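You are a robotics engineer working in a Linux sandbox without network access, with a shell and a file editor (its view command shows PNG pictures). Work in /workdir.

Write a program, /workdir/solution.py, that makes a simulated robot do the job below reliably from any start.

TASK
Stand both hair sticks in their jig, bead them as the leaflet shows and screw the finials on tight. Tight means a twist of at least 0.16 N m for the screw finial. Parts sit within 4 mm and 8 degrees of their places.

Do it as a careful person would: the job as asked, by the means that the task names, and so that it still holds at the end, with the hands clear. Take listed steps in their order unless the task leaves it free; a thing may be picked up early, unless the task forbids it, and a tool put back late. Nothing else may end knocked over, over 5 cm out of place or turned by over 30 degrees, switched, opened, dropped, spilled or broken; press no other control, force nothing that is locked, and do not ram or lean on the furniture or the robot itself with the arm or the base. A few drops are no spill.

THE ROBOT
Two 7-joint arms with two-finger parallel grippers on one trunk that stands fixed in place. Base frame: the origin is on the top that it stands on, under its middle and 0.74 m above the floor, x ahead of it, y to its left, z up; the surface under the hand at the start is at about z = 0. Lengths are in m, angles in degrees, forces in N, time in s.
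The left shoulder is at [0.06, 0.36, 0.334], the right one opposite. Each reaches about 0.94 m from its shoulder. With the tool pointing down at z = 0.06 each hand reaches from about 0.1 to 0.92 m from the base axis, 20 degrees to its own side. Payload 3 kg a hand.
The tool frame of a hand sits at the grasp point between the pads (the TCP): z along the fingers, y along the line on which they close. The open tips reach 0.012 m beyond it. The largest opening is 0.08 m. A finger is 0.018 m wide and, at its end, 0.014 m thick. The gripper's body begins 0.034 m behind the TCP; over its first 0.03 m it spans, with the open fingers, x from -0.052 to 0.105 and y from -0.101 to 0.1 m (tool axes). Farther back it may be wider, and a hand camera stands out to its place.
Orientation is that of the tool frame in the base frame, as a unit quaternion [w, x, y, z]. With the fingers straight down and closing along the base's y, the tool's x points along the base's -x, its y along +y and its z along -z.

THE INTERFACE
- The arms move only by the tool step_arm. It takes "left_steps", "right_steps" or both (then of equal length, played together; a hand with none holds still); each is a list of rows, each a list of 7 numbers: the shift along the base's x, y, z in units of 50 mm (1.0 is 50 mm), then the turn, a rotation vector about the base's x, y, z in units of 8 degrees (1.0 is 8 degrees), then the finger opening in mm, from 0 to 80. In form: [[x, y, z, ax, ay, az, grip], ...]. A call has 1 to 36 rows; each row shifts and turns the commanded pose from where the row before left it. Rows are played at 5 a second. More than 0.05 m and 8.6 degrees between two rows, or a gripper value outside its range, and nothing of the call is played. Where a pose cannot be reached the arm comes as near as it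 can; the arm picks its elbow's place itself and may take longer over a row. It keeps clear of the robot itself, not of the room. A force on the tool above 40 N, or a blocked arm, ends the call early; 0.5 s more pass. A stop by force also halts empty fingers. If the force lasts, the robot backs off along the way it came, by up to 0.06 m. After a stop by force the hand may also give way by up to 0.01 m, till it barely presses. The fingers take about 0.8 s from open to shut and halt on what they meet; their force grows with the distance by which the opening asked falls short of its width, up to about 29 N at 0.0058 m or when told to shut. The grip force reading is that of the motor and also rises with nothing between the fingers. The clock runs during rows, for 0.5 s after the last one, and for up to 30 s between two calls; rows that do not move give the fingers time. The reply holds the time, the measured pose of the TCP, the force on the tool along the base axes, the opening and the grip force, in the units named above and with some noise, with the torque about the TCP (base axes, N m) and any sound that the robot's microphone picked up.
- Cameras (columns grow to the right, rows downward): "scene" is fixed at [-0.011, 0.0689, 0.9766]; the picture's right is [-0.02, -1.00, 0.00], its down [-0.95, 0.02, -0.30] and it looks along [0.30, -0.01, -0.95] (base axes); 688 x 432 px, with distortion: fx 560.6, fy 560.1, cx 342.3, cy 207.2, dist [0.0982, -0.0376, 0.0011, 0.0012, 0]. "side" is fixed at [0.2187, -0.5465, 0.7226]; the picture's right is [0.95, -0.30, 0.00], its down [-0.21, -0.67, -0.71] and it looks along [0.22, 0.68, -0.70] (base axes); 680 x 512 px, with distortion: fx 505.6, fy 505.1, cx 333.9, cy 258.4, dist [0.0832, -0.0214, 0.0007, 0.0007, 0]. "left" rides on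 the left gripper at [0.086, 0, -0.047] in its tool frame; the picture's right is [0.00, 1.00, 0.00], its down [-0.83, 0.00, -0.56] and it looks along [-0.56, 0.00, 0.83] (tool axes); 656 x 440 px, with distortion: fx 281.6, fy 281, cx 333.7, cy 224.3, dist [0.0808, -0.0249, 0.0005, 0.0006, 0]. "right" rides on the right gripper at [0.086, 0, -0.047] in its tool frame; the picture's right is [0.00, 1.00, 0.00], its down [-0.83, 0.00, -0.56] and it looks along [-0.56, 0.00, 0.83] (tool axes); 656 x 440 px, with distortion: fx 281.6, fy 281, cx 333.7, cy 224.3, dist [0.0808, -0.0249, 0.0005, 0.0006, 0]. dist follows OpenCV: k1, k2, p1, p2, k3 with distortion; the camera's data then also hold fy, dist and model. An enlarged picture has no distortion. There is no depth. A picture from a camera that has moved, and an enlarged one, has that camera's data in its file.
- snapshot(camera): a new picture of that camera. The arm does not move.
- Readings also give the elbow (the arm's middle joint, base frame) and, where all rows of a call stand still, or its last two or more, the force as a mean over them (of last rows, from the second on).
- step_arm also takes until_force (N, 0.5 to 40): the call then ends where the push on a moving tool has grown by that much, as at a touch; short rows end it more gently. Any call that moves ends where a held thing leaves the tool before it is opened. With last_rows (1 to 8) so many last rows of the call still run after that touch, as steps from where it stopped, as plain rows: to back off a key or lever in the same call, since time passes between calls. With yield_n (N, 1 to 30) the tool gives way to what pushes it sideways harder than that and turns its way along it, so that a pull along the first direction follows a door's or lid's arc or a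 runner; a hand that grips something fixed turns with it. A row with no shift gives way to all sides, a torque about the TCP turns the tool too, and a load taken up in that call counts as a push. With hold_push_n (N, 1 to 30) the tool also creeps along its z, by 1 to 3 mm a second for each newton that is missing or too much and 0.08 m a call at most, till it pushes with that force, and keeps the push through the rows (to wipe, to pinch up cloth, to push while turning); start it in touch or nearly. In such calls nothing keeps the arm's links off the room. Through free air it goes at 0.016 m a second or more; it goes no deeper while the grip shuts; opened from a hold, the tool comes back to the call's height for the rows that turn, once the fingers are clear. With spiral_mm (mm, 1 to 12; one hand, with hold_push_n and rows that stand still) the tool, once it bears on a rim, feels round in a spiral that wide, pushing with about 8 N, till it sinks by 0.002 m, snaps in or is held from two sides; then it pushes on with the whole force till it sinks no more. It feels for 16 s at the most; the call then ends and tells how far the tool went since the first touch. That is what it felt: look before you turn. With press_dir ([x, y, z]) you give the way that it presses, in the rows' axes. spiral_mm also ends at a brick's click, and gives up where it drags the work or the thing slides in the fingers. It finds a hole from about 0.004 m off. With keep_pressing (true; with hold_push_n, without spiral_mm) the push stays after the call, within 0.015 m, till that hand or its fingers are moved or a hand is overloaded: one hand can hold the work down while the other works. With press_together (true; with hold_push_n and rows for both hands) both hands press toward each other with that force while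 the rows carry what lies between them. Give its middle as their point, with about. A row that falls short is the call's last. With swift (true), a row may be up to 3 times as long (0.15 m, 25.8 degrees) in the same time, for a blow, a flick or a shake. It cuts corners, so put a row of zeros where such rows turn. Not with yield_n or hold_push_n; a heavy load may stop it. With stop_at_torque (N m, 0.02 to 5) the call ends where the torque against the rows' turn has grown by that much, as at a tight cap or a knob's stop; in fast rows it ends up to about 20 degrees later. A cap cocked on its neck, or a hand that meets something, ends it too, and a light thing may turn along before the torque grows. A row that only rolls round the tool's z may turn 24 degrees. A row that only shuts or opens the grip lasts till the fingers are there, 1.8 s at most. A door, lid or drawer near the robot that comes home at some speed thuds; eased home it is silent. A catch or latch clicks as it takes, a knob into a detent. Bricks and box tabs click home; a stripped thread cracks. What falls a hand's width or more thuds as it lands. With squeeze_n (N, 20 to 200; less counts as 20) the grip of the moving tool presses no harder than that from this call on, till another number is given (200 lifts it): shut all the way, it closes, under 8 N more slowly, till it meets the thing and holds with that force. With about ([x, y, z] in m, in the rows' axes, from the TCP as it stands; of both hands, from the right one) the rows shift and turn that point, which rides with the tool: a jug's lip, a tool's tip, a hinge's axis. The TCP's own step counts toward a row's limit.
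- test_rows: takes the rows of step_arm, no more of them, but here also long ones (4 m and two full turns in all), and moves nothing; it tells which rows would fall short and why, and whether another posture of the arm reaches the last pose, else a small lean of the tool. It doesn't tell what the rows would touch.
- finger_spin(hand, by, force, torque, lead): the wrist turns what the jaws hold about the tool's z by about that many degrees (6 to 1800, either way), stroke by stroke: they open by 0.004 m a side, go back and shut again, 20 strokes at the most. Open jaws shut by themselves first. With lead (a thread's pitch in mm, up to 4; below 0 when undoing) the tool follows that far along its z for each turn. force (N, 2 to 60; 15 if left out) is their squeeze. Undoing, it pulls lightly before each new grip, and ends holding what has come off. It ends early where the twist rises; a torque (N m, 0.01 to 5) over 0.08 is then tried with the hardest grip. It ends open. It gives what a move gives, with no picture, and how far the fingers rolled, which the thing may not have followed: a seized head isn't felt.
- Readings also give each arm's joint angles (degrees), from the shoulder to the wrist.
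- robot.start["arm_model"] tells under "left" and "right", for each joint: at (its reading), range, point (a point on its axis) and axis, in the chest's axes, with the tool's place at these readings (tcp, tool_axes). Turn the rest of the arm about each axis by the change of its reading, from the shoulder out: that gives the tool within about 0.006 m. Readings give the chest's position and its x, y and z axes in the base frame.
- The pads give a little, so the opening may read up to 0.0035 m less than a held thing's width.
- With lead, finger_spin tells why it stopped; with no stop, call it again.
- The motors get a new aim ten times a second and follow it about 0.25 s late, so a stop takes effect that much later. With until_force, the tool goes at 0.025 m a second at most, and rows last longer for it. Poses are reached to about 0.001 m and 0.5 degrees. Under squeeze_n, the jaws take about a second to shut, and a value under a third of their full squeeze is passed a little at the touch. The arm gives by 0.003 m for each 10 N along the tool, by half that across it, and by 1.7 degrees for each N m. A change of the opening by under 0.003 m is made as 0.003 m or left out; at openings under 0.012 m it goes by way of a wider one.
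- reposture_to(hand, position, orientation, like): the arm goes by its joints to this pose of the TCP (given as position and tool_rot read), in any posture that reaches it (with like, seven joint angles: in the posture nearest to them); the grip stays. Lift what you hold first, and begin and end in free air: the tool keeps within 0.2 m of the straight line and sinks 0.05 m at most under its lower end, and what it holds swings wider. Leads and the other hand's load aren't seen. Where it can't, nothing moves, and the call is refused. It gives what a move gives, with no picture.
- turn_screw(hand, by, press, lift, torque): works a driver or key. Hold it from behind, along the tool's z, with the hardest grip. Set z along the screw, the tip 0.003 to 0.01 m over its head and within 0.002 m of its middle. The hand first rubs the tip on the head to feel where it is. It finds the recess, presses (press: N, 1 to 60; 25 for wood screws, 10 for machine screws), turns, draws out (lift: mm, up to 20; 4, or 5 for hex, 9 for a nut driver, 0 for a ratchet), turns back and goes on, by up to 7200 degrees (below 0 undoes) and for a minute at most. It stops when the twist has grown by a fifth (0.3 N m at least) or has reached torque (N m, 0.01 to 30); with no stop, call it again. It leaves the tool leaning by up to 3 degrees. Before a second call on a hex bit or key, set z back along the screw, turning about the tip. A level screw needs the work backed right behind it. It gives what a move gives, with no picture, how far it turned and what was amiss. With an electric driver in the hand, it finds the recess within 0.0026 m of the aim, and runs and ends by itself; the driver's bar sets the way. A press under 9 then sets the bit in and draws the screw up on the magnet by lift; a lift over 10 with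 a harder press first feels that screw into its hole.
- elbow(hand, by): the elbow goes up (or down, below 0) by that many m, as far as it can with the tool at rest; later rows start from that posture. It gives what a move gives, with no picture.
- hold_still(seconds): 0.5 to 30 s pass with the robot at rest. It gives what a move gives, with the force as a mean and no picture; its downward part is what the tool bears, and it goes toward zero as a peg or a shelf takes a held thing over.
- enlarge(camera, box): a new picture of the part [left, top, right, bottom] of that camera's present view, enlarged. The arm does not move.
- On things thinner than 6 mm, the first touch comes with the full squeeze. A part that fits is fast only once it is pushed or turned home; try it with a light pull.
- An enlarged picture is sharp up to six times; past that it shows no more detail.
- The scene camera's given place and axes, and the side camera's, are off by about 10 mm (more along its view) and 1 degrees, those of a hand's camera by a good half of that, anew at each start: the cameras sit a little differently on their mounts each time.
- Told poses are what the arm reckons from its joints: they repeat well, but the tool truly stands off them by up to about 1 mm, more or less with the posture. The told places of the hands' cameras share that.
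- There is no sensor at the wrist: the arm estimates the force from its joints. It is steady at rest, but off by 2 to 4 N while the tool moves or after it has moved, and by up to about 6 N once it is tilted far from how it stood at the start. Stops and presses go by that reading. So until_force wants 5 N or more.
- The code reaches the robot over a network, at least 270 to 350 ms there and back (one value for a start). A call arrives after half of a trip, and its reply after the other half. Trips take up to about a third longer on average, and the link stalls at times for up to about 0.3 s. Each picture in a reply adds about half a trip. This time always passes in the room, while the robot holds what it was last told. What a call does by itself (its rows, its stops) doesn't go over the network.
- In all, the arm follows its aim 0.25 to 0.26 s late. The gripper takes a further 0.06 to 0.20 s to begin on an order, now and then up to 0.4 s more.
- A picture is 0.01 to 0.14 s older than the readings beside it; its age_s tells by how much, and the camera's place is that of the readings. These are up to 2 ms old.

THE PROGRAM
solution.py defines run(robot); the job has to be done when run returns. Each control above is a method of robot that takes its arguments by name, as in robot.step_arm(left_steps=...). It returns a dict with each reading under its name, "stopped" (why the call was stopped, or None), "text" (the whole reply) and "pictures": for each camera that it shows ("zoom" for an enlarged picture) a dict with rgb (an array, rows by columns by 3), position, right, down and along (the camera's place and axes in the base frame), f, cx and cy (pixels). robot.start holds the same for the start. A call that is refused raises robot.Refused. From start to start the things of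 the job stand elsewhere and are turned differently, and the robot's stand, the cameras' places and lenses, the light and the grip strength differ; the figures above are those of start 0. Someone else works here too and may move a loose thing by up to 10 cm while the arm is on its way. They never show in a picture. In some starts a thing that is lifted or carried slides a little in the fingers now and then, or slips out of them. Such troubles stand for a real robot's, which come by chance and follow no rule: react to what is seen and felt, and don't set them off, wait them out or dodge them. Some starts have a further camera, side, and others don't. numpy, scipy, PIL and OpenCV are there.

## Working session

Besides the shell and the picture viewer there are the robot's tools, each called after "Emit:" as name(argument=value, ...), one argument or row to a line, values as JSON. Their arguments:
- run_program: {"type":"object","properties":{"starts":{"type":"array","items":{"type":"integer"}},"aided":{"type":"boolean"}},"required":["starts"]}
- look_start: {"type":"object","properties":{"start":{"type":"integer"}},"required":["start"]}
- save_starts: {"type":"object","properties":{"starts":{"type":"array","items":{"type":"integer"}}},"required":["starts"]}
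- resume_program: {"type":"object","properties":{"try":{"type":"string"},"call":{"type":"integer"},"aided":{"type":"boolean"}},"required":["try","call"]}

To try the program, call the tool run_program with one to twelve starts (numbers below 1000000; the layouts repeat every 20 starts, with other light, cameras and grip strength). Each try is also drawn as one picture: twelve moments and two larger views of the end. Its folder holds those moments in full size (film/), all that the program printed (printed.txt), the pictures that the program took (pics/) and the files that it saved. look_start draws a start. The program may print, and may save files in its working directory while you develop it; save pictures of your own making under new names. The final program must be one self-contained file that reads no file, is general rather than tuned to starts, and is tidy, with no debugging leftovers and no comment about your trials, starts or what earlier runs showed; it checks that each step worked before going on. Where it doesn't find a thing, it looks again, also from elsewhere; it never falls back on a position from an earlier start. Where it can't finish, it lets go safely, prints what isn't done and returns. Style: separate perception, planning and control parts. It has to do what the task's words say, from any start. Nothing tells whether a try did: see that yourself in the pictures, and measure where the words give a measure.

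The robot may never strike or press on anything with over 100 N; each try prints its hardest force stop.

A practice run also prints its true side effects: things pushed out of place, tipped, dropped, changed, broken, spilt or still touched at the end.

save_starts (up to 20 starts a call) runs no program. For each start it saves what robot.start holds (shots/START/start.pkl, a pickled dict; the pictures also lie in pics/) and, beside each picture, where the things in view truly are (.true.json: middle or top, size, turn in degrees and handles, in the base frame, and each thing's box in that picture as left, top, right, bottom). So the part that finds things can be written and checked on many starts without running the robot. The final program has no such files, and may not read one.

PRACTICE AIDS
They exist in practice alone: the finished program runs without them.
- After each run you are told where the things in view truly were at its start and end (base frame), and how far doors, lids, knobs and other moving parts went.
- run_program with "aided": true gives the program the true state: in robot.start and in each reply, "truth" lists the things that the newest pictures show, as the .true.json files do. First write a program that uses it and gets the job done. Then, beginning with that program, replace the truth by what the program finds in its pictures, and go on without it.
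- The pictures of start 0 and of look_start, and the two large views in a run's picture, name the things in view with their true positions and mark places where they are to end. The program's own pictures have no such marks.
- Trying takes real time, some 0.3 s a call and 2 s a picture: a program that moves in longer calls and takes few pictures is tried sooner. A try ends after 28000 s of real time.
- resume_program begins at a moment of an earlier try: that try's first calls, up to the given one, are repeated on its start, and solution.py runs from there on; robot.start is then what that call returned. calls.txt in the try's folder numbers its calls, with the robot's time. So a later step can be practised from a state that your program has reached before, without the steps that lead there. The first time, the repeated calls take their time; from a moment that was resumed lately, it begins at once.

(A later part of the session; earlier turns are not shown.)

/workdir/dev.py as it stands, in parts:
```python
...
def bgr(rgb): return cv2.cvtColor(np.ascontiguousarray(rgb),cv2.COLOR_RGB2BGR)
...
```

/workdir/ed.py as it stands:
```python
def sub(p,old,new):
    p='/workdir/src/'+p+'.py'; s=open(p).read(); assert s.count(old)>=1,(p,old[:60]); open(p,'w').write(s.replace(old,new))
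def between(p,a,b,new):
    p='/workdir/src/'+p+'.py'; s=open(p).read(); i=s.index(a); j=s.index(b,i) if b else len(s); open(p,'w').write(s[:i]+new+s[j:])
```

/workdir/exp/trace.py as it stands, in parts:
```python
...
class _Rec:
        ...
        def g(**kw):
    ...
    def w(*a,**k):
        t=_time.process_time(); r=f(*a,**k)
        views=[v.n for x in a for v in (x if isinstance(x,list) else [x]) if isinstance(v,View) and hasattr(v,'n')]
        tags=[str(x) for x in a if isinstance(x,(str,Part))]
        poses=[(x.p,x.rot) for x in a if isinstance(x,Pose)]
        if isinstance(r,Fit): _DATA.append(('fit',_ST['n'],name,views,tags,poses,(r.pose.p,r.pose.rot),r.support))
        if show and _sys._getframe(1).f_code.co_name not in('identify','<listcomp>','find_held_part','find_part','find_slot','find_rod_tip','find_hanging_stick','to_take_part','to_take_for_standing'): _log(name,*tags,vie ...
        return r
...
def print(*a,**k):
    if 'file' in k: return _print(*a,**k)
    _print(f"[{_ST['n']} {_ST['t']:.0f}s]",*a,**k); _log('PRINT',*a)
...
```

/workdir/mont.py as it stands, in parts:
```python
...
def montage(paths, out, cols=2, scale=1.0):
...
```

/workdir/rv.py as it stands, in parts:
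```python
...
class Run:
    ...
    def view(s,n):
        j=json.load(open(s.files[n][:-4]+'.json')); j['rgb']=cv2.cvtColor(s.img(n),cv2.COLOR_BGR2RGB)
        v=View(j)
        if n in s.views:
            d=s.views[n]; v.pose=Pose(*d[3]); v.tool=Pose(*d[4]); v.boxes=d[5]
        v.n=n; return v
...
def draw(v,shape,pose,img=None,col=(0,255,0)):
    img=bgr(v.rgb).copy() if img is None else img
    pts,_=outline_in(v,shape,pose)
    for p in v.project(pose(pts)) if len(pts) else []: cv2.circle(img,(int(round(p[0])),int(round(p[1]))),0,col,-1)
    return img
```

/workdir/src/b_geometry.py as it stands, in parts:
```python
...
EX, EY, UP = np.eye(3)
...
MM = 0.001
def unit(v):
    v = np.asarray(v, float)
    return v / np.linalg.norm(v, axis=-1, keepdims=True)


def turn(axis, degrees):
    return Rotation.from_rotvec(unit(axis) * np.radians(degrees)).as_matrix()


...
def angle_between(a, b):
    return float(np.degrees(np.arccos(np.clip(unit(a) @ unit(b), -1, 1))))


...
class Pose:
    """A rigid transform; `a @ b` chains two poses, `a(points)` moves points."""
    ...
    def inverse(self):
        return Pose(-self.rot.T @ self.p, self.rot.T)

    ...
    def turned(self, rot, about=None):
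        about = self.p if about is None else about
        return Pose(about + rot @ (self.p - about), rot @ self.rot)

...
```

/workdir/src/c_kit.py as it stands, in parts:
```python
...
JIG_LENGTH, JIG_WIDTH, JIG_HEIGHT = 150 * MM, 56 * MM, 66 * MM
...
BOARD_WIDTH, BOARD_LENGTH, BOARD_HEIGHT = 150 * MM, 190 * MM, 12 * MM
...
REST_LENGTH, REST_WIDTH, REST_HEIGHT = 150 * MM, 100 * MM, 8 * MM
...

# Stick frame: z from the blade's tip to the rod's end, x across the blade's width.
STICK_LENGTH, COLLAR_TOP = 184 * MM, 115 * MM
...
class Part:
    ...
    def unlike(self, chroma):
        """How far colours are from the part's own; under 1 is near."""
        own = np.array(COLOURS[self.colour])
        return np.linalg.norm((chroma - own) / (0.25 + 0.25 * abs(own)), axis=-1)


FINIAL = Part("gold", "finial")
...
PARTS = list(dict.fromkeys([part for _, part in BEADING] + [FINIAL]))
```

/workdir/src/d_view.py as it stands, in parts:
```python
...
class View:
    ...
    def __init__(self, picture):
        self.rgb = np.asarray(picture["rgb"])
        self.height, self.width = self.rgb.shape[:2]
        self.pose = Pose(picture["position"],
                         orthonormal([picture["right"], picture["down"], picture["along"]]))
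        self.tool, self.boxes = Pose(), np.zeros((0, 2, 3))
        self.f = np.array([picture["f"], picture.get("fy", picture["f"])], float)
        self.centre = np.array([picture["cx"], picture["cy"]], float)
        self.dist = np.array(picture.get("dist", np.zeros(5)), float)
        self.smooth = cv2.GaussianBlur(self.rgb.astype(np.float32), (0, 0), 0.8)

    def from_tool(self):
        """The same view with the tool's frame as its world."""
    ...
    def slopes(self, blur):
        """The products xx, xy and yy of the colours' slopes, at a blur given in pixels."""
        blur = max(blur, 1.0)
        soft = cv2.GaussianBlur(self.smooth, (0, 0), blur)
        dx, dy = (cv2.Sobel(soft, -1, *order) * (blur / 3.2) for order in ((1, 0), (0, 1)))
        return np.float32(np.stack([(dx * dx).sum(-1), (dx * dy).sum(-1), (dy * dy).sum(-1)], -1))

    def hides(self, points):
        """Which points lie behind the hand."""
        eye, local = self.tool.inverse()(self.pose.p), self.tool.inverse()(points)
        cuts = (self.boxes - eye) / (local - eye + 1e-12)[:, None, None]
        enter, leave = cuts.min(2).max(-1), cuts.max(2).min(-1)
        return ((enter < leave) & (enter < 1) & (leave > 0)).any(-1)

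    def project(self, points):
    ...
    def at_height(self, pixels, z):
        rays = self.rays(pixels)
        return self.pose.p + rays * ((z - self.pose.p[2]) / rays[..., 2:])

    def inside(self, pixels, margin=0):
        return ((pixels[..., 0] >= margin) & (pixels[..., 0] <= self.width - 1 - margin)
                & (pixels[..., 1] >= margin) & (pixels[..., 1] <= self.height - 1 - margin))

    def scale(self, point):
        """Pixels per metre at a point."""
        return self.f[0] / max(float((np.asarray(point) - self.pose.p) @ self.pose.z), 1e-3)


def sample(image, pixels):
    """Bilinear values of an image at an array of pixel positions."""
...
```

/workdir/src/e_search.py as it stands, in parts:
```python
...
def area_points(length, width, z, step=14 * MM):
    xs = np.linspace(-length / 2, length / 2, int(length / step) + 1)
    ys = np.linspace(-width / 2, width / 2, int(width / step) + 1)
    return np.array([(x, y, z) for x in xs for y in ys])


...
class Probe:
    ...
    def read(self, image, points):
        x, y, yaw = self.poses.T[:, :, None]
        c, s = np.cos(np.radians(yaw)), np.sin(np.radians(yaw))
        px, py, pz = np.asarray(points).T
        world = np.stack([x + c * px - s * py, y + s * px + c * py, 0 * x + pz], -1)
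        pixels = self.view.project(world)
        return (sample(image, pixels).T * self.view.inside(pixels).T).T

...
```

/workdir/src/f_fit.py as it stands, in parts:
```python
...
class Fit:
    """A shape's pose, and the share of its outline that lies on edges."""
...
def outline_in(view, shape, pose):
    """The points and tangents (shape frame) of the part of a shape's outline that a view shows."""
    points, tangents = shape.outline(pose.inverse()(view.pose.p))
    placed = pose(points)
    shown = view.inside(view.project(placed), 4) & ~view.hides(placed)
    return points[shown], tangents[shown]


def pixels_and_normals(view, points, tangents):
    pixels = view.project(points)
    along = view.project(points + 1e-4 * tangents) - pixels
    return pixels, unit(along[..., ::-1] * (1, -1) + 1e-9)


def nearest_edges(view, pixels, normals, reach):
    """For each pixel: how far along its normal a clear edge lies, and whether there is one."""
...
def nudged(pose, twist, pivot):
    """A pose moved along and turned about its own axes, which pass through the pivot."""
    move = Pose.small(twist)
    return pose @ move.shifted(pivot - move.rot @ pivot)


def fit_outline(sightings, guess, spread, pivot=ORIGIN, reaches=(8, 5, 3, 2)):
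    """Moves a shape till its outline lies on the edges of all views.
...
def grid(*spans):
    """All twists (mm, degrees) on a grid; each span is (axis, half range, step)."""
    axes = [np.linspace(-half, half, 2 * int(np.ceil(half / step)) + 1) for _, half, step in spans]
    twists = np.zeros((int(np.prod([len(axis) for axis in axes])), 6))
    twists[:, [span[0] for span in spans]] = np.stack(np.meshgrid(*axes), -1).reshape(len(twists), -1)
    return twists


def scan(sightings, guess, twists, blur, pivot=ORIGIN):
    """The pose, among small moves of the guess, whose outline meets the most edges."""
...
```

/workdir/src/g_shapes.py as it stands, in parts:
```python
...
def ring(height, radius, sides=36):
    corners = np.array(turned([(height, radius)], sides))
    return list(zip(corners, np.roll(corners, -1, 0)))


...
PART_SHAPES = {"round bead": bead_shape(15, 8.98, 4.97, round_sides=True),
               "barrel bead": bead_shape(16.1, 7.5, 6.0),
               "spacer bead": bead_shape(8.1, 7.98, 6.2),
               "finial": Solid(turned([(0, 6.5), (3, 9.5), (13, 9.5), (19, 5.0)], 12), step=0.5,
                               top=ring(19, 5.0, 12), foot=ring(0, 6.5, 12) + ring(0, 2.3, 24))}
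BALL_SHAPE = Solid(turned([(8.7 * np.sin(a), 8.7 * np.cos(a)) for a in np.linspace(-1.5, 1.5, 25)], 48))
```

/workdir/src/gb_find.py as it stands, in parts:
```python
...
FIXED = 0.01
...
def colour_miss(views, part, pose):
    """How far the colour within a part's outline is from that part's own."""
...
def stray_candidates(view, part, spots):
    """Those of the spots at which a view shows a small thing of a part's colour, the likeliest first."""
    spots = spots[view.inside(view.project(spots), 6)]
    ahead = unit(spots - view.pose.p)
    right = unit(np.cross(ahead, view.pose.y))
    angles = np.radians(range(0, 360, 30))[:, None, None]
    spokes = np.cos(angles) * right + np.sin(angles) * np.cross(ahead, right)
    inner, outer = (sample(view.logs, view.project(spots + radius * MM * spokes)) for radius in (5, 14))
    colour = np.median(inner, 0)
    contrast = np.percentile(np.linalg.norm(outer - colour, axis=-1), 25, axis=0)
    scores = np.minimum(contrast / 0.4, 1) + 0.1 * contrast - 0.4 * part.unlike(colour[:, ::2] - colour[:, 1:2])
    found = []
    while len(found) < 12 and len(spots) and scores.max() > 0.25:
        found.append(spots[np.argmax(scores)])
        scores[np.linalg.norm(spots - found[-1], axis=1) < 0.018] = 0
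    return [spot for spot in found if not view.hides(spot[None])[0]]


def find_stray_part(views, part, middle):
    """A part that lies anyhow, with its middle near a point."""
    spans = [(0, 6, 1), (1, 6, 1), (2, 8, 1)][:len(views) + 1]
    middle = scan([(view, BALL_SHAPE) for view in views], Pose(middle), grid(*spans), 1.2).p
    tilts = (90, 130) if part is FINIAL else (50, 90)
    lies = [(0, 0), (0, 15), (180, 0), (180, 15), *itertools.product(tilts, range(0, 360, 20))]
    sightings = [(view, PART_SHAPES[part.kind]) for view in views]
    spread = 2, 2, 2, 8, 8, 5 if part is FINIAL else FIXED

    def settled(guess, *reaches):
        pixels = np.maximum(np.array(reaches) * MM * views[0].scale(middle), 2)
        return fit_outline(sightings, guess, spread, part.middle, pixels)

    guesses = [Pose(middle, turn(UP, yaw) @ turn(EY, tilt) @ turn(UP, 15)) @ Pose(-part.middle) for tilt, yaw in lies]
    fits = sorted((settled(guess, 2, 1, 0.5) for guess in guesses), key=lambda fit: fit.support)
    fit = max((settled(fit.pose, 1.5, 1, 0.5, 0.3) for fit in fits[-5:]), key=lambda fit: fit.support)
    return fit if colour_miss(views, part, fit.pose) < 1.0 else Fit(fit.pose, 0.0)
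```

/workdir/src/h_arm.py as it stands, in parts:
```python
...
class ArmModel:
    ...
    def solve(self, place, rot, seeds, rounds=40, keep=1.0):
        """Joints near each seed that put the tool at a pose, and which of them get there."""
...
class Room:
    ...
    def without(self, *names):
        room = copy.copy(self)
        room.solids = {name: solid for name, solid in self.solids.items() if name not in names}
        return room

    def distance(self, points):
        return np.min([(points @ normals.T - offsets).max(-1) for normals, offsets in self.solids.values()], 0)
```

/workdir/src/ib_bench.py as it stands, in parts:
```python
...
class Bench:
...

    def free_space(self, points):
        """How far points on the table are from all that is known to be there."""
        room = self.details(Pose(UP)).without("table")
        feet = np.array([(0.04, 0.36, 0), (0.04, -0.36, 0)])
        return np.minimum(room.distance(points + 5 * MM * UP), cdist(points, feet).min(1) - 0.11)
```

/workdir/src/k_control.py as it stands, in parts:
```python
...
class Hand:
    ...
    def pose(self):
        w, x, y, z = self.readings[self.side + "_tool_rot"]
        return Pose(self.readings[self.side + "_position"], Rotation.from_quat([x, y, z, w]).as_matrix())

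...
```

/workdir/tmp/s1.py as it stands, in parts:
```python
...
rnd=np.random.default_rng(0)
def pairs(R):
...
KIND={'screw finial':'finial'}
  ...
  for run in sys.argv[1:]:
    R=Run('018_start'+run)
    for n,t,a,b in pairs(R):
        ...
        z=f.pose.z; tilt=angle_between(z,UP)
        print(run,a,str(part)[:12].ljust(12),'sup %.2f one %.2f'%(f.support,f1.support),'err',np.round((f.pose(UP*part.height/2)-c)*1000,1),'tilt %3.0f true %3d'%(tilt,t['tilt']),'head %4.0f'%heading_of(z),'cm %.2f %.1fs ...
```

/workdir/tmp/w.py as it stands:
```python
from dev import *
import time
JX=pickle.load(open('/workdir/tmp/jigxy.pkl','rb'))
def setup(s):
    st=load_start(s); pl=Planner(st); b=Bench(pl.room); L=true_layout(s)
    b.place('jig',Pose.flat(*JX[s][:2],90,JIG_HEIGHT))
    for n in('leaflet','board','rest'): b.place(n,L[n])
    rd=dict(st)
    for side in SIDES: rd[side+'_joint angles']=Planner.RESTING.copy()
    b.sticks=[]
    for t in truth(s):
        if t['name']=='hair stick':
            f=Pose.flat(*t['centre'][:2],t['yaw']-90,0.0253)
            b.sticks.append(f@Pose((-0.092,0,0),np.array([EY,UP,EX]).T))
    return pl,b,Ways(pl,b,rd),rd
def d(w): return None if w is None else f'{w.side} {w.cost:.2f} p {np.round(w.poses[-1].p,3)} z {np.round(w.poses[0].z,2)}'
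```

View /workdir/tmp/m.png

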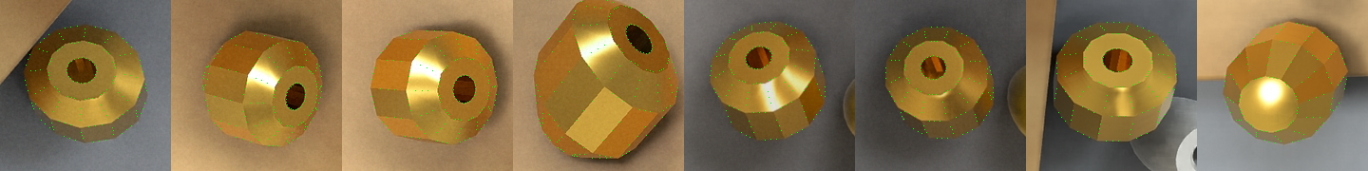

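```bash
cd /workdir; cat > tmp/fin.py <<'E'
import sys; __name__='x'
exec(open('tmp/s1.py').read())
def edges(prof,eye):
    V=np.array(turned(prof,12)).reshape(len(prof),12,3); eye=eye/MM; n=len(V); out=[]
    N=np.cross(np.roll(V,-1,1)[:-1]-V[:-1],V[1:]-V[:-1]); vis=(unit(N)*unit(eye-V[:-1])).sum(-1)>0.08
    foot=np.full((1,12),eye[2]<V[0,0,2]-10); top=np.full((1,12),eye[2]>V[-1,0,2]+10); A=np.r_[foot,vis,top]
    out=[(i,k,i,(k+1)%12) for i in range(n) for k in range(12) if A[i,k] or A[i+1,k]]+[(i,k,i+1,k) for i in range(n-1) for k in range(12) if vis[i,k] or vis[i,k-1]]
    return out,foot[0,0]
def pts(prof,hole,E,foot):
    V=np.array(turned(prof,12)).reshape(len(prof),12,3); E=np.array(E); a,b=V[E[:,0],E[:,1]],V[E[:,2],E[:,3]]
    P=(a[:,None]+np.array([.3,.5,.7])[:,None]*(b-a)[:,None]).reshape(-1,3); T=np.repeat(unit(b-a),3,0)
    if foot:
        an=np.linspace(0,2*np.pi,24,endpoint=False); P=np.r_[P,np.c_[hole*np.cos(an),hole*np.sin(an),0*an]]; T=np.r_[T,np.c_[-np.sin(an),np.cos(an),0*an]]
    return P*MM,T
def prof(x): return [(0,x[0]),(x[1],9.5),(x[2],9.5),(x[3],x[4])]
S=[]
for run,a0,head in (('2',231,70),('2',232,-54),('2',203,70),('2',204,-54),('2',251,-54),('2',218,70),('4',228,59),('4',253,59),('7',228,59),('7',247,57),('7',210,0),('7',229,0)):
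    R=Run('018_start'+run)
    for n,t,a,b in pairs(R):
        if a==a0:
            for m in (a,b):
                rot=turn(UP,head)@turn(EY,t['tilt'])@turn(UP,15) if t['tilt'] else turn(UP,t['yaw'])
                S.append([R.view(m),Pose(np.array(t['centre'])+(.0005,.0005,.001),rot)@Pose(-UP*0.010)])
x=np.array([5,4,14,19,5,2.2])
class W:
    def __init__(s,x): s.x=x
    def outline(s,eye): return pts(prof(s.x),s.x[5],*edges(prof(s.x),eye))
for it,reach in enumerate((6,4,3,3,2,2)):
    A=[];B=[];sup=[]
    for s in S:
        v,p=s
        if it==0: p=scan([(v,W(x))],p,grid((0,2.5,.4),(1,2.5,.4),(2,2.5,.4)),.25)
        f=fit_outline([(v,W(x))],p,(.7,.7,.7,3,3,4),UP*0.01,(reach,max(2,reach/2))); s[1]=p=f.pose; sup.append(f.support)
        E,foot=edges(prof(x),p.inverse()(v.pose.p)); P,T=pts(prof(x),x[5],E,foot)
        px,nr=pixels_and_normals(v,p(P),T@p.rot.T); off,cl=nearest_edges(v,px,nr,reach); ed=px+off[:,None]*nr
        res=lambda y:((v.project(nudged(p,y[6:],UP*.01)(pts(prof(y),y[5],E,foot)[0]))-ed)*nr).sum(1)[cl]
        y=np.r_[x,np.zeros(6)]; r=res(y); J=np.stack([(res(y+1e-3*e)-r)/1e-3 for e in np.eye(12)],1); w=1/(1+(r/.8)**2)
        H=J.T*w@J+np.diag([0]*6+[1,1,1,.1,.1,.1]); g=J.T*w@r; K=H[:6,6:]@np.linalg.inv(H[6:,6:]); A.append(H[:6,:6]-K@H[6:,:6]); B.append(g[:6]-K@g[6:])
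    x=x-np.linalg.solve(sum(A),sum(B)); print(np.round(x,2),np.round(np.mean(sup),2))
E
python3 - < tmp/fin.py
```

```text
[ 5.36  3.48 13.48 19.07  5.01  2.23] 0.58
[ 5.47  3.16 13.17 19.04  5.01  2.25] 0.77
[ 5.49  3.05 13.05 19.03  5.    2.26] 0.84
[ 5.5   3.03 13.03 19.02  5.    2.26] 0.83
[ 5.5   3.03 13.02 19.01  5.    2.26] 0.84
[ 5.5   3.03 13.01 19.    5.    2.26] 0.84
```

```bash
cd /workdir; python3 - <<'E'
exec(open('ed.py').read())
sub('g_shapes','(0, 6.5), (3, 9.5)','(0, 5.5), (3, 9.5)')
sub('g_shapes','ring(0, 6.5, 12) + ring(0, 2.3, 24)','ring(0, 5.5, 12) + ring(0, 2.25, 24)')
between('gb_find','def find_stray_part',None,'''def find_stray_part(views, part, middle):
    """A part that lies anyhow, with its middle near a point."""
    shape = PART_SHAPES[part.kind]
    spread = 2, 2, 2, 8, 8, 5 if part is FINIAL else FIXED

    def settled(views, guess, *reaches, spread=spread):
        pixels = np.maximum(np.array(reaches) * MM * views[0].scale(middle), 2)
        return fit_outline([(view, shape) for view in views], guess, spread, part.middle, pixels)

    def judged(guess):
        pose = settled(views, guess, 1.5, 1, 0.5).pose
        singly = [settled([view], pose, 0.7, 0.4, 0.2, spread=(0.2, 0.2, 0.2, 1, 1, 1)) for view in views]
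        coloured = min(colour_miss([view], part, pose) for view in views) < 0.9
        return Fit(pose, coloured * float(np.mean([fit.support for fit in singly])))

    spans = [(0, 6, 1), (1, 6, 1), (2, 8, 1)][:len(views) + 1]
    ball = scan([(view, BALL_SHAPE) for view in views], Pose(middle), grid(*spans), 1.2).p
    lies = [(0, 0), (0, 15), (180, 0), (180, 15)]
    guesses = [Pose(spot, turn(UP, yaw) @ turn(EY, tilt) @ turn(UP, 15)) @ Pose(-part.middle)
               for spot, (tilt, yaw) in itertools.chain(
                   itertools.product((middle, ball), lies),
                   itertools.product([ball], itertools.product((90, 130), range(0, 360, 20))))]
    fits = sorted((settled(views, guess, 2, 1, 0.6) for guess in guesses), key=lambda fit: fit.support)
    return max((judged(fit.pose) for fit in fits[-8:]), key=lambda fit: fit.support)
''')
E
cat > tmp/s2.py <<'E'
import sys; __name__='x'
exec(open('tmp/s1.py').read())
ims=[]; sups=[]; cross=[]
for run in '247':
    R=Run('018_start'+run)
    for n,t,a,b in pairs(R):
        kind=KIND.get(t['name'],t['name']); views=[R.view(a),R.view(b)]; c=np.array(t['centre'])
        if t['tilt']==0 and c[2]>0.0235 and c[2]<0.032: continue
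        parts=[p for p in PARTS if p.kind==kind]
        part=min(parts,key=lambda p:colour_miss(views,p,Pose(c-p.middle)))
        f=find_stray_part(views,part,c+rnd.normal(0,.002,3)); tilt=angle_between(f.pose.z,UP)
        bad=min(abs(tilt-t['tilt']),abs(180-tilt-t['tilt']) if kind!='finial' else 99)>8; sups.append(f.support)
        if part.colour in('gold','yellow'): cross.append(max(find_stray_part(views,p,c).support for p in PARTS if p.colour in('gold','yellow') and p!=part))
        if bad or f.support<0.7:
            print(run,a,str(part)[:12].ljust(12),'sup %.2f'%f.support,'err',np.round((f.pose(UP*part.height/2)-c)*1000,1),'tilt %3.0f true %3d'%(tilt,t['tilt']),'cm %.2f'%colour_miss(views,part,f.pose))
            if len(ims)<16:
                for v in views:
                    im=draw(v,PART_SHAPES[kind],f.pose); x,y=np.clip(v.project(c).astype(int),90,(566,350)); im=im[y-90:y+90,x-90:x+90].copy(); cv2.putText(im,f'{run} {a}',(2,14),0,.5,(0,0,255),1); ims.append(im)
print(np.round(np.percentile(sups,(5,10,25,50,75)),2),len(sups),'cross',np.round(np.sort(cross)[-8:],2))
montage(ims,'/workdir/tmp/m.png',8,0.95)
E
python3 - < tmp/s2.py
```

```text
2 203 gold finial  sup 0.44 err [ 0.   0.1 -4.9] tilt 169 true 132 cm 0.12
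2 204 gold finial  sup 0.46 err [-0.6  4.8 -2.2] tilt 141 true 132 cm 0.07
2 218 gold finial  sup 0.57 err [-1.8  1.9  4.7] tilt  77 true 132 cm 0.12
2 226 gold spacer  sup 0.55 err [ 0.2 -0.1  4.4] tilt 126 true   0 cm 0.49
2 251 gold finial  sup 0.47 err [1.  0.5 5.1] tilt   2 true 132 cm 0.09
4 225 gold spacer  sup 0.56 err [ 0.1  1.2 -2.6] tilt 126 true   0 cm 0.04
4 227 purple round sup 0.84 err [-0.3  1.2 -0.4] tilt 127 true   0 cm 0.28
4 228 gold finial  sup 0.47 err [ 0.3 -0.   2. ] tilt  87 true 132 cm 0.13
4 238 gold spacer  sup 0.00 err [-1.2  1.6  3.9] tilt 107 true   0 cm 1.95
4 239 white barrel sup 0.48 err [ 0.3  0.3 -6.1] tilt 128 true   0 cm 0.92
7 208 white barrel sup 0.00 err [0.4 0.3 1. ] tilt 174 true   0 cm 1.12
7 226 gold spacer  sup 0.40 err [-0.3 -0.4 -5.5] tilt  89 true   0 cm 0.91
7 227 white barrel sup 0.69 err [-0.1  0.1  1. ] tilt   0 true   0 cm 0.19
7 246 white barrel sup 0.49 err [ 0.1 -0.2 -0.4] tilt 170 true   0 cm 0.26
[0.44 0.47 0.84 0.94 0.97] 60 cross [0.6  0.61 0.62 0.63 0.63 0.64 0.64 0.66]
```

```bash
cd /workdir; python3 - <<'E'
exec(open('ed.py').read())
between('gb_find','def find_stray_part',None,'''def find_stray_part(views, part, middle):
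    """A part that lies anyhow, with its middle near a point."""
    shape, size = PART_SHAPES[part.kind], MM * views[0].scale(middle)

    def settled(views, guess, shift, tilt, *reaches):
        spread = shift, shift, shift, tilt, tilt, tilt if part is FINIAL else FIXED
        pixels = np.maximum(np.array(reaches) * size, 2)
        return fit_outline([(view, shape) for view in views], guess, spread, part.middle, pixels)

    def judged(guess):
        pose = settled(views, guess, 2, 8, 1, 0.7, 0.5).pose
        support = np.mean([settled([view], pose, 0.2, 1, 0.7, 0.4, 0.2).support for view in views])
        return Fit(pose, float(support) * (min(colour_miss([view], part, pose) for view in views) < 0.9))

    tilts = (90, 132) if part is FINIAL else (79, 101) if part.kind == "round bead" else (90,)
    lies = [(0, 0), (0, 15), (180, 0), (180, 15), *itertools.product(tilts, range(0, 360 if part is FINIAL else 180, 15))]
    guesses = [Pose(middle, turn(UP, yaw) @ turn(EY, tilt) @ turn(UP, 15)) @ Pose(-part.middle) for tilt, yaw in lies]
    moves = grid((0, 5, 1), (1, 5, 1), (2, 5, 1))
    guesses = [scan([(view, shape) for view in views], guess, moves, 0.6, part.middle) for guess in guesses]
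    fits = sorted((settled(views, guess, 2, 8, 1.5, 0.8) for guess in guesses), key=lambda fit: fit.support)
    return max((judged(fit.pose) for fit in fits[-6:]), key=lambda fit: fit.support)
''')
between('g_shapes','BALL_SHAPE',None,'')
sub('d_view','''        blur = max(blur, 1.0)
        soft = cv2.GaussianBlur(self.smooth, (0, 0), blur)
        dx, dy = (cv2.Sobel(soft, -1, *order) * (blur / 3.2) for order in ((1, 0), (0, 1)))
        return np.float32(np.stack([(dx * dx).sum(-1), (dx * dy).sum(-1), (dy * dy).sum(-1)], -1))
''','''        blur = round(max(blur, 1.0), 1)
        if blur not in self.blurred:
            soft = cv2.GaussianBlur(self.smooth, (0, 0), blur)
            dx, dy = (cv2.Sobel(soft, -1, *order) * (blur / 3.2) for order in ((1, 0), (0, 1)))
            self.blurred[blur] = np.float32(np.stack([(dx * dx).sum(-1), (dx * dy).sum(-1), (dy * dy).sum(-1)], -1))
        return self.blurred[blur]
''')
sub('d_view','''(0, 0), 0.8)
''','''(0, 0), 0.8)
        self.blurred = {}
''')
E
time python3 - < tmp/s2.py
```

```text
4 227 purple round sup 0.81 err [-0.4  1.2 -0.3] tilt 112 true   0 cm 0.28
4 238 gold spacer  sup 0.00 err [-1.   1.9  4.3] tilt  79 true   0 cm 1.89
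4 239 white barrel sup 0.48 err [-0.3  1.5 -2.4] tilt  91 true   0 cm 0.72
7 208 white barrel sup 0.00 err [ 3.8 -0.2  0.7] tilt  92 true   0 cm 2.32
7 226 gold spacer  sup 0.44 err [-0.  -0.3  0.6] tilt  79 true   0 cm 1.35
7 227 white barrel sup 0.59 err [ 3.4 -1.9  9.7] tilt   4 true   0 cm 0.60
7 246 white barrel sup 0.00 err [4.9 0.  7.6] tilt 173 true   0 cm 3.04
[0.42 0.79 0.91 0.95 0.98] 60 cross [0.59 0.59 0.6  0.61 0.61 0.64 0.65 0.66]
real	4m20.070s
user	4m16.892s
sys	0m8.276s
```

```bash
cd /workdir; python3 - <<'E'
exec(open('ed.py').read())
sub('gb_find','''    moves = grid((0, 5, 1), (1, 5, 1), (2, 5, 1))
    guesses = [scan([(view, shape) for view in views], guess, moves, 0.6, part.middle) for guess in guesses]
    fits = sorted((settled(views, guess, 2, 8, 1.5, 0.8) for guess in guesses), key=lambda fit: fit.support)
    return max((judged(fit.pose) for fit in fits[-6:]), key=lambda fit: fit.support)
''','''    moves = grid((0, 5, 1), (1, 5, 1), (2, 5, 1))
    guesses = [scan([(view, shape) for view in views], guess, moves, 0.6, part.middle) for guess in guesses]
    fits = sorted((settled(views, guess, 2, 8, 1.5, 0.8) for guess in guesses[4:]), key=worth)
    return max((judged(pose) for pose in guesses[:4] + [fit.pose for fit in fits[-5:]]), key=worth)
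''')
sub('gb_find','''    tilts = (90, 132)''','''    def worth(fit):
        return (fit.support - 0.4) * sum(len(outline_in(view, shape, fit.pose)[0]) for view in views) ** 0.5

    tilts = (90, 132)''')
E
sed -i "s/if part.colour in('gold','yellow'): cross/if 0: cross/" tmp/s2.py; time python3 - < tmp/s2.py
```

```text
4 238 gold spacer  sup 0.00 err [-2.4  1.   1.2] tilt  90 true   0 cm 1.34
4 239 white barrel sup 0.48 err [-0.3  1.5 -2.4] tilt  91 true   0 cm 0.72
7 208 white barrel sup 0.48 err [ 3.3  1.1 -0.6] tilt  95 true   0 cm 1.17
7 226 gold spacer  sup 0.44 err [-0.  -0.3  0.6] tilt  79 true   0 cm 1.35
7 227 white barrel sup 0.57 err [ 3.4 -1.7  9.8] tilt 178 true   0 cm 0.61
7 246 white barrel sup 0.38 err [2.2 4.6 0.8] tilt  89 true   0 cm 0.01
[0.48 0.79 0.92 0.95 0.98] 60 cross []
real	2m20.363s
user	2m15.110s
sys	0m5.989s
```

```bash
cd /workdir; python3 - <<'E'
exec(open('ed.py').read())
sub('ib_bench','''    def free_space(self, points):''','''    def ground(self, points):
        """The height of the flat top under each point."""
        heights = np.zeros(len(points))
        for name, (length, width, height) in FLAT_TOPS.items():
            if name in self.places:
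                local = self.places[name].inverse()(points)[:, :2]
                heights[np.all(abs(local) < (length / 2, width / 2), 1)] = height
        return heights

    def resting_spots(self, near):
        """Points round another at which the middle of a stray part may be."""
        spots = area_points(0.5, 0.5, 7 * MM, 3 * MM) + near * (1, 1, 0)
        return spots + np.outer(self.ground(spots), UP)

    def in_sight(self, point, eye):
        room = self.room.without("board", "rest", "next kit")
        return room.distance(np.linspace(point, eye, 100)).min() > 2 * MM

    def free_space(self, points):''')
sub('c_kit','''# Stick frame: z''','''FLAT_TOPS = {"jig": (JIG_LENGTH, JIG_WIDTH, JIG_HEIGHT), "board": (BOARD_WIDTH, BOARD_LENGTH, BOARD_HEIGHT),
             "rest": (REST_LENGTH, REST_WIDTH, REST_HEIGHT)}

# Stick frame: z''')
sub('gb_find','len(found) < 12','len(found) < 30')
E
python3 - <<'E'
import sys; __name__='x'
exec(open('tmp/s1.py').read()); exec(open('tmp/w.py').read())
out=[]
for run in '247':
    R=Run('018_start'+run); pl,b,ways,rd=setup(int(run)); P=pairs(R)
    for n in sorted({p[0] for p in P}):
        v=R.view(n); area=v.at_height(v.centre,0); t0=time.time(); spots=b.resting_spots(area)
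        C={p:[c for c in stray_candidates(v,p,spots) if b.in_sight(c,v.pose.p)] for p in PARTS}
        s=''
        for m,t,a,bb in P:
            if m!=n: continue
            kind=KIND.get(t['name'],t['name']); views=[R.view(a),R.view(bb)]; c=np.array(t['centre'])
            part=min([p for p in PARTS if p.kind==kind],key=lambda p:colour_miss(views,p,Pose(c-p.middle)))
            d=[np.linalg.norm(v.project(x)-v.project(c))/v.scale(c)*1000 for x in C[part]]
            k=int(np.argmin(d)) if d else -1
            s+=f' {part.colour[0]}{part.kind[0]}:'+(f'{k}/{len(d)}({d[k]:.0f})' if d and d[k]<10 else f'MISS/{len(d)}')
        print(run,n,s,'%.1fs'%((time.time()-t0)/7))
E
```

```text
2 197  gs:4/14(4) tr:0/4(3) yb:2/9(2) wb:1/5(1) pr:0/5(4) gf:0/14(3) gf:1/14(3) 0.1s
2 215  wb:MISS/7 pr:0/18(3) gf:1/18(1) 0.1s
2 225  gs:3/20(4) tr:0/8(3) yb:0/19(4) wb:4/11(4) pr:0/12(3) gf:0/20(3) gf:1/20(3) 0.1s
2 243  pr:0/6(4) 0.1s
2 249  pr:0/10(5) gf:1/16(9) 0.1s
4 223  gs:0/8(1) gs:2/8(3) yb:0/5(2) pr:0/3(2) gf:1/8(3) 0.1s
4 237  gs:MISS/15 wb:MISS/7 pr:0/8(4) gf:0/15(2) 0.1s
4 249  gs:2/20(2) gs:1/20(2) yb:0/20(1) gf:0/20(5) 0.1s
4 261  wb:MISS/17 pr:0/10(2) 0.1s
7 202  gs:2/23(1) wb:2/14(2) rr:0/16(5) gs:1/23(1) rr:1/16(4) wb:MISS/14 gf:0/23(5) gf:3/23(4) 0.1s
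7 222  gs:MISS/23 wb:11/13(1) rr:0/21(2) gs:MISS/23 wb:2/13(8) gf:1/23(2) gf:0/23(2) 0.1s
7 240  gs:3/28(1) wb:4/15(8) gs:0/28(4) rr:1/14(3) yb:0/20(2) wb:5/15(7) gf:1/28(5) gf:2/28(2) 0.1s
7 260  tr:0/3(4) 0.1s
7 266  tr:0/4(2) 0.1s
```

```bash
cd /workdir; python3 - <<'E'
exec(open('ed.py').read())
between('gb_find','def stray_candidates','def find_stray_part','''def stray_candidates(view, part, spots):
    """Those of the spots at which a view shows a small thing of a part's colour, the likeliest first."""
    spots = spots[view.inside(view.project(spots), 6)]
    ahead = unit(spots - view.pose.p)
    right = unit(np.cross(ahead, view.pose.y))
    angles = np.radians(range(0, 360, 30))[:, None, None]
    spokes = np.cos(angles) * right + np.sin(angles) * np.cross(ahead, right)
    inner, outer = (sample(view.logs, view.project(spots + radius * MM * spokes)) for radius in (5.5, 12))
    own = np.clip(1.3 - 0.6 * part.unlike(inner[..., ::2] - inner[..., 1:2]), 0, 1)
    step = np.linalg.norm(inner - outer, axis=-1)
    if part.colour == "white":
        step = step * (inner[..., 2] > outer[..., 2])
    scores = (own * step / (step + 0.25)).mean(0)
    found = []
    while len(found) < 30 and len(spots) and scores.max() > 0.33:
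        found.append(spots[np.argmax(scores)])
        scores[np.linalg.norm(spots - found[-1], axis=1) < 0.014] = 0
    return [spot for spot in found if not view.hides(spot[None])[0]]


''')
E
cat > tmp/s3.py <<'E'
import sys; __name__='x'
exec(open('tmp/s1.py').read()); exec(open('tmp/w.py').read())
ims=[]
for run in '247':
    R=Run('018_start'+run); pl,b,ways,rd=setup(int(run)); P=pairs(R)
    for n in sorted({p[0] for p in P}):
        v=R.view(n); area=v.at_height(v.centre,0); t0=time.time(); spots=b.resting_spots(area)
        C={p:[c for c in stray_candidates(v,p,spots) if b.in_sight(c,v.pose.p)] for p in PARTS}
        s=''
        for m,t,a,bb in P:
            if m!=n: continue
            kind=KIND.get(t['name'],t['name']); views=[R.view(a),R.view(bb)]; c=np.array(t['centre'])
            part=min([p for p in PARTS if p.kind==kind],key=lambda p:colour_miss(views,p,Pose(c-p.middle)))
            d=[np.linalg.norm(v.project(x)-v.project(c))/v.scale(c)*1000 for x in C[part]]
            k=int(np.argmin(d)) if d else -1
            s+=f' {part.colour[0]}{part.kind[0]}:'+(f'{k}/{len(d)}({d[k]:.0f})' if d and d[k]<10 else f'MISS/{len(d)}')
            if not(d and d[k]<10):
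                x,y=np.clip(v.project(c).astype(int),40,(616,400)); ims.append(cv2.resize(bgr(v.rgb)[y-40:y+40,x-40:x+40],None,fx=2,fy=2))
        print(run,n,s)
montage(ims,'/workdir/tmp/m.png',8,1)
E
python3 - < tmp/s3.py
```

```text
2 197  gs:2/16(1) tr:0/1(1) yb:3/4(2) wb:0/4(2) pr:0/1(1) gf:0/16(3) gf:1/16(3)
2 215  wb:0/9(0) pr:0/1(2) gf:0/23(1)
2 225  gs:2/25(4) tr:0/1(1) yb:0/5(2) wb:1/12(3) pr:0/2(1) gf:0/25(0) gf:3/25(6)
2 243  pr:0/1(2)
2 249  pr:0/1(2) gf:1/17(3)
4 223  gs:0/14(2) gs:2/14(2) yb:0/4(4) pr:0/1(1) gf:1/14(2)
4 237  gs:MISS/17 wb:MISS/3 pr:0/1(1) gf:0/17(3)
4 249  gs:1/25(1) gs:0/25(2) yb:0/6(4) gf:2/25(3)
4 261  wb:1/14(2) pr:0/1(2)
7 202  gs:4/23(3) wb:0/12(2) rr:1/2(2) gs:0/23(1) rr:0/2(1) wb:MISS/12 gf:2/23(5) gf:1/23(1)
7 222  gs:17/27(5) wb:1/13(1) rr:0/2(2) gs:MISS/27 wb:0/13(6) gf:0/27(2) gf:3/27(2)
7 240  gs:3/29(1) wb:1/14(5) gs:1/29(0) rr:1/2(1) yb:0/8(1) wb:MISS/14 gf:0/29(3) gf:4/29(1)
7 260  tr:0/1(3)
7 266  tr:0/1(2)
```

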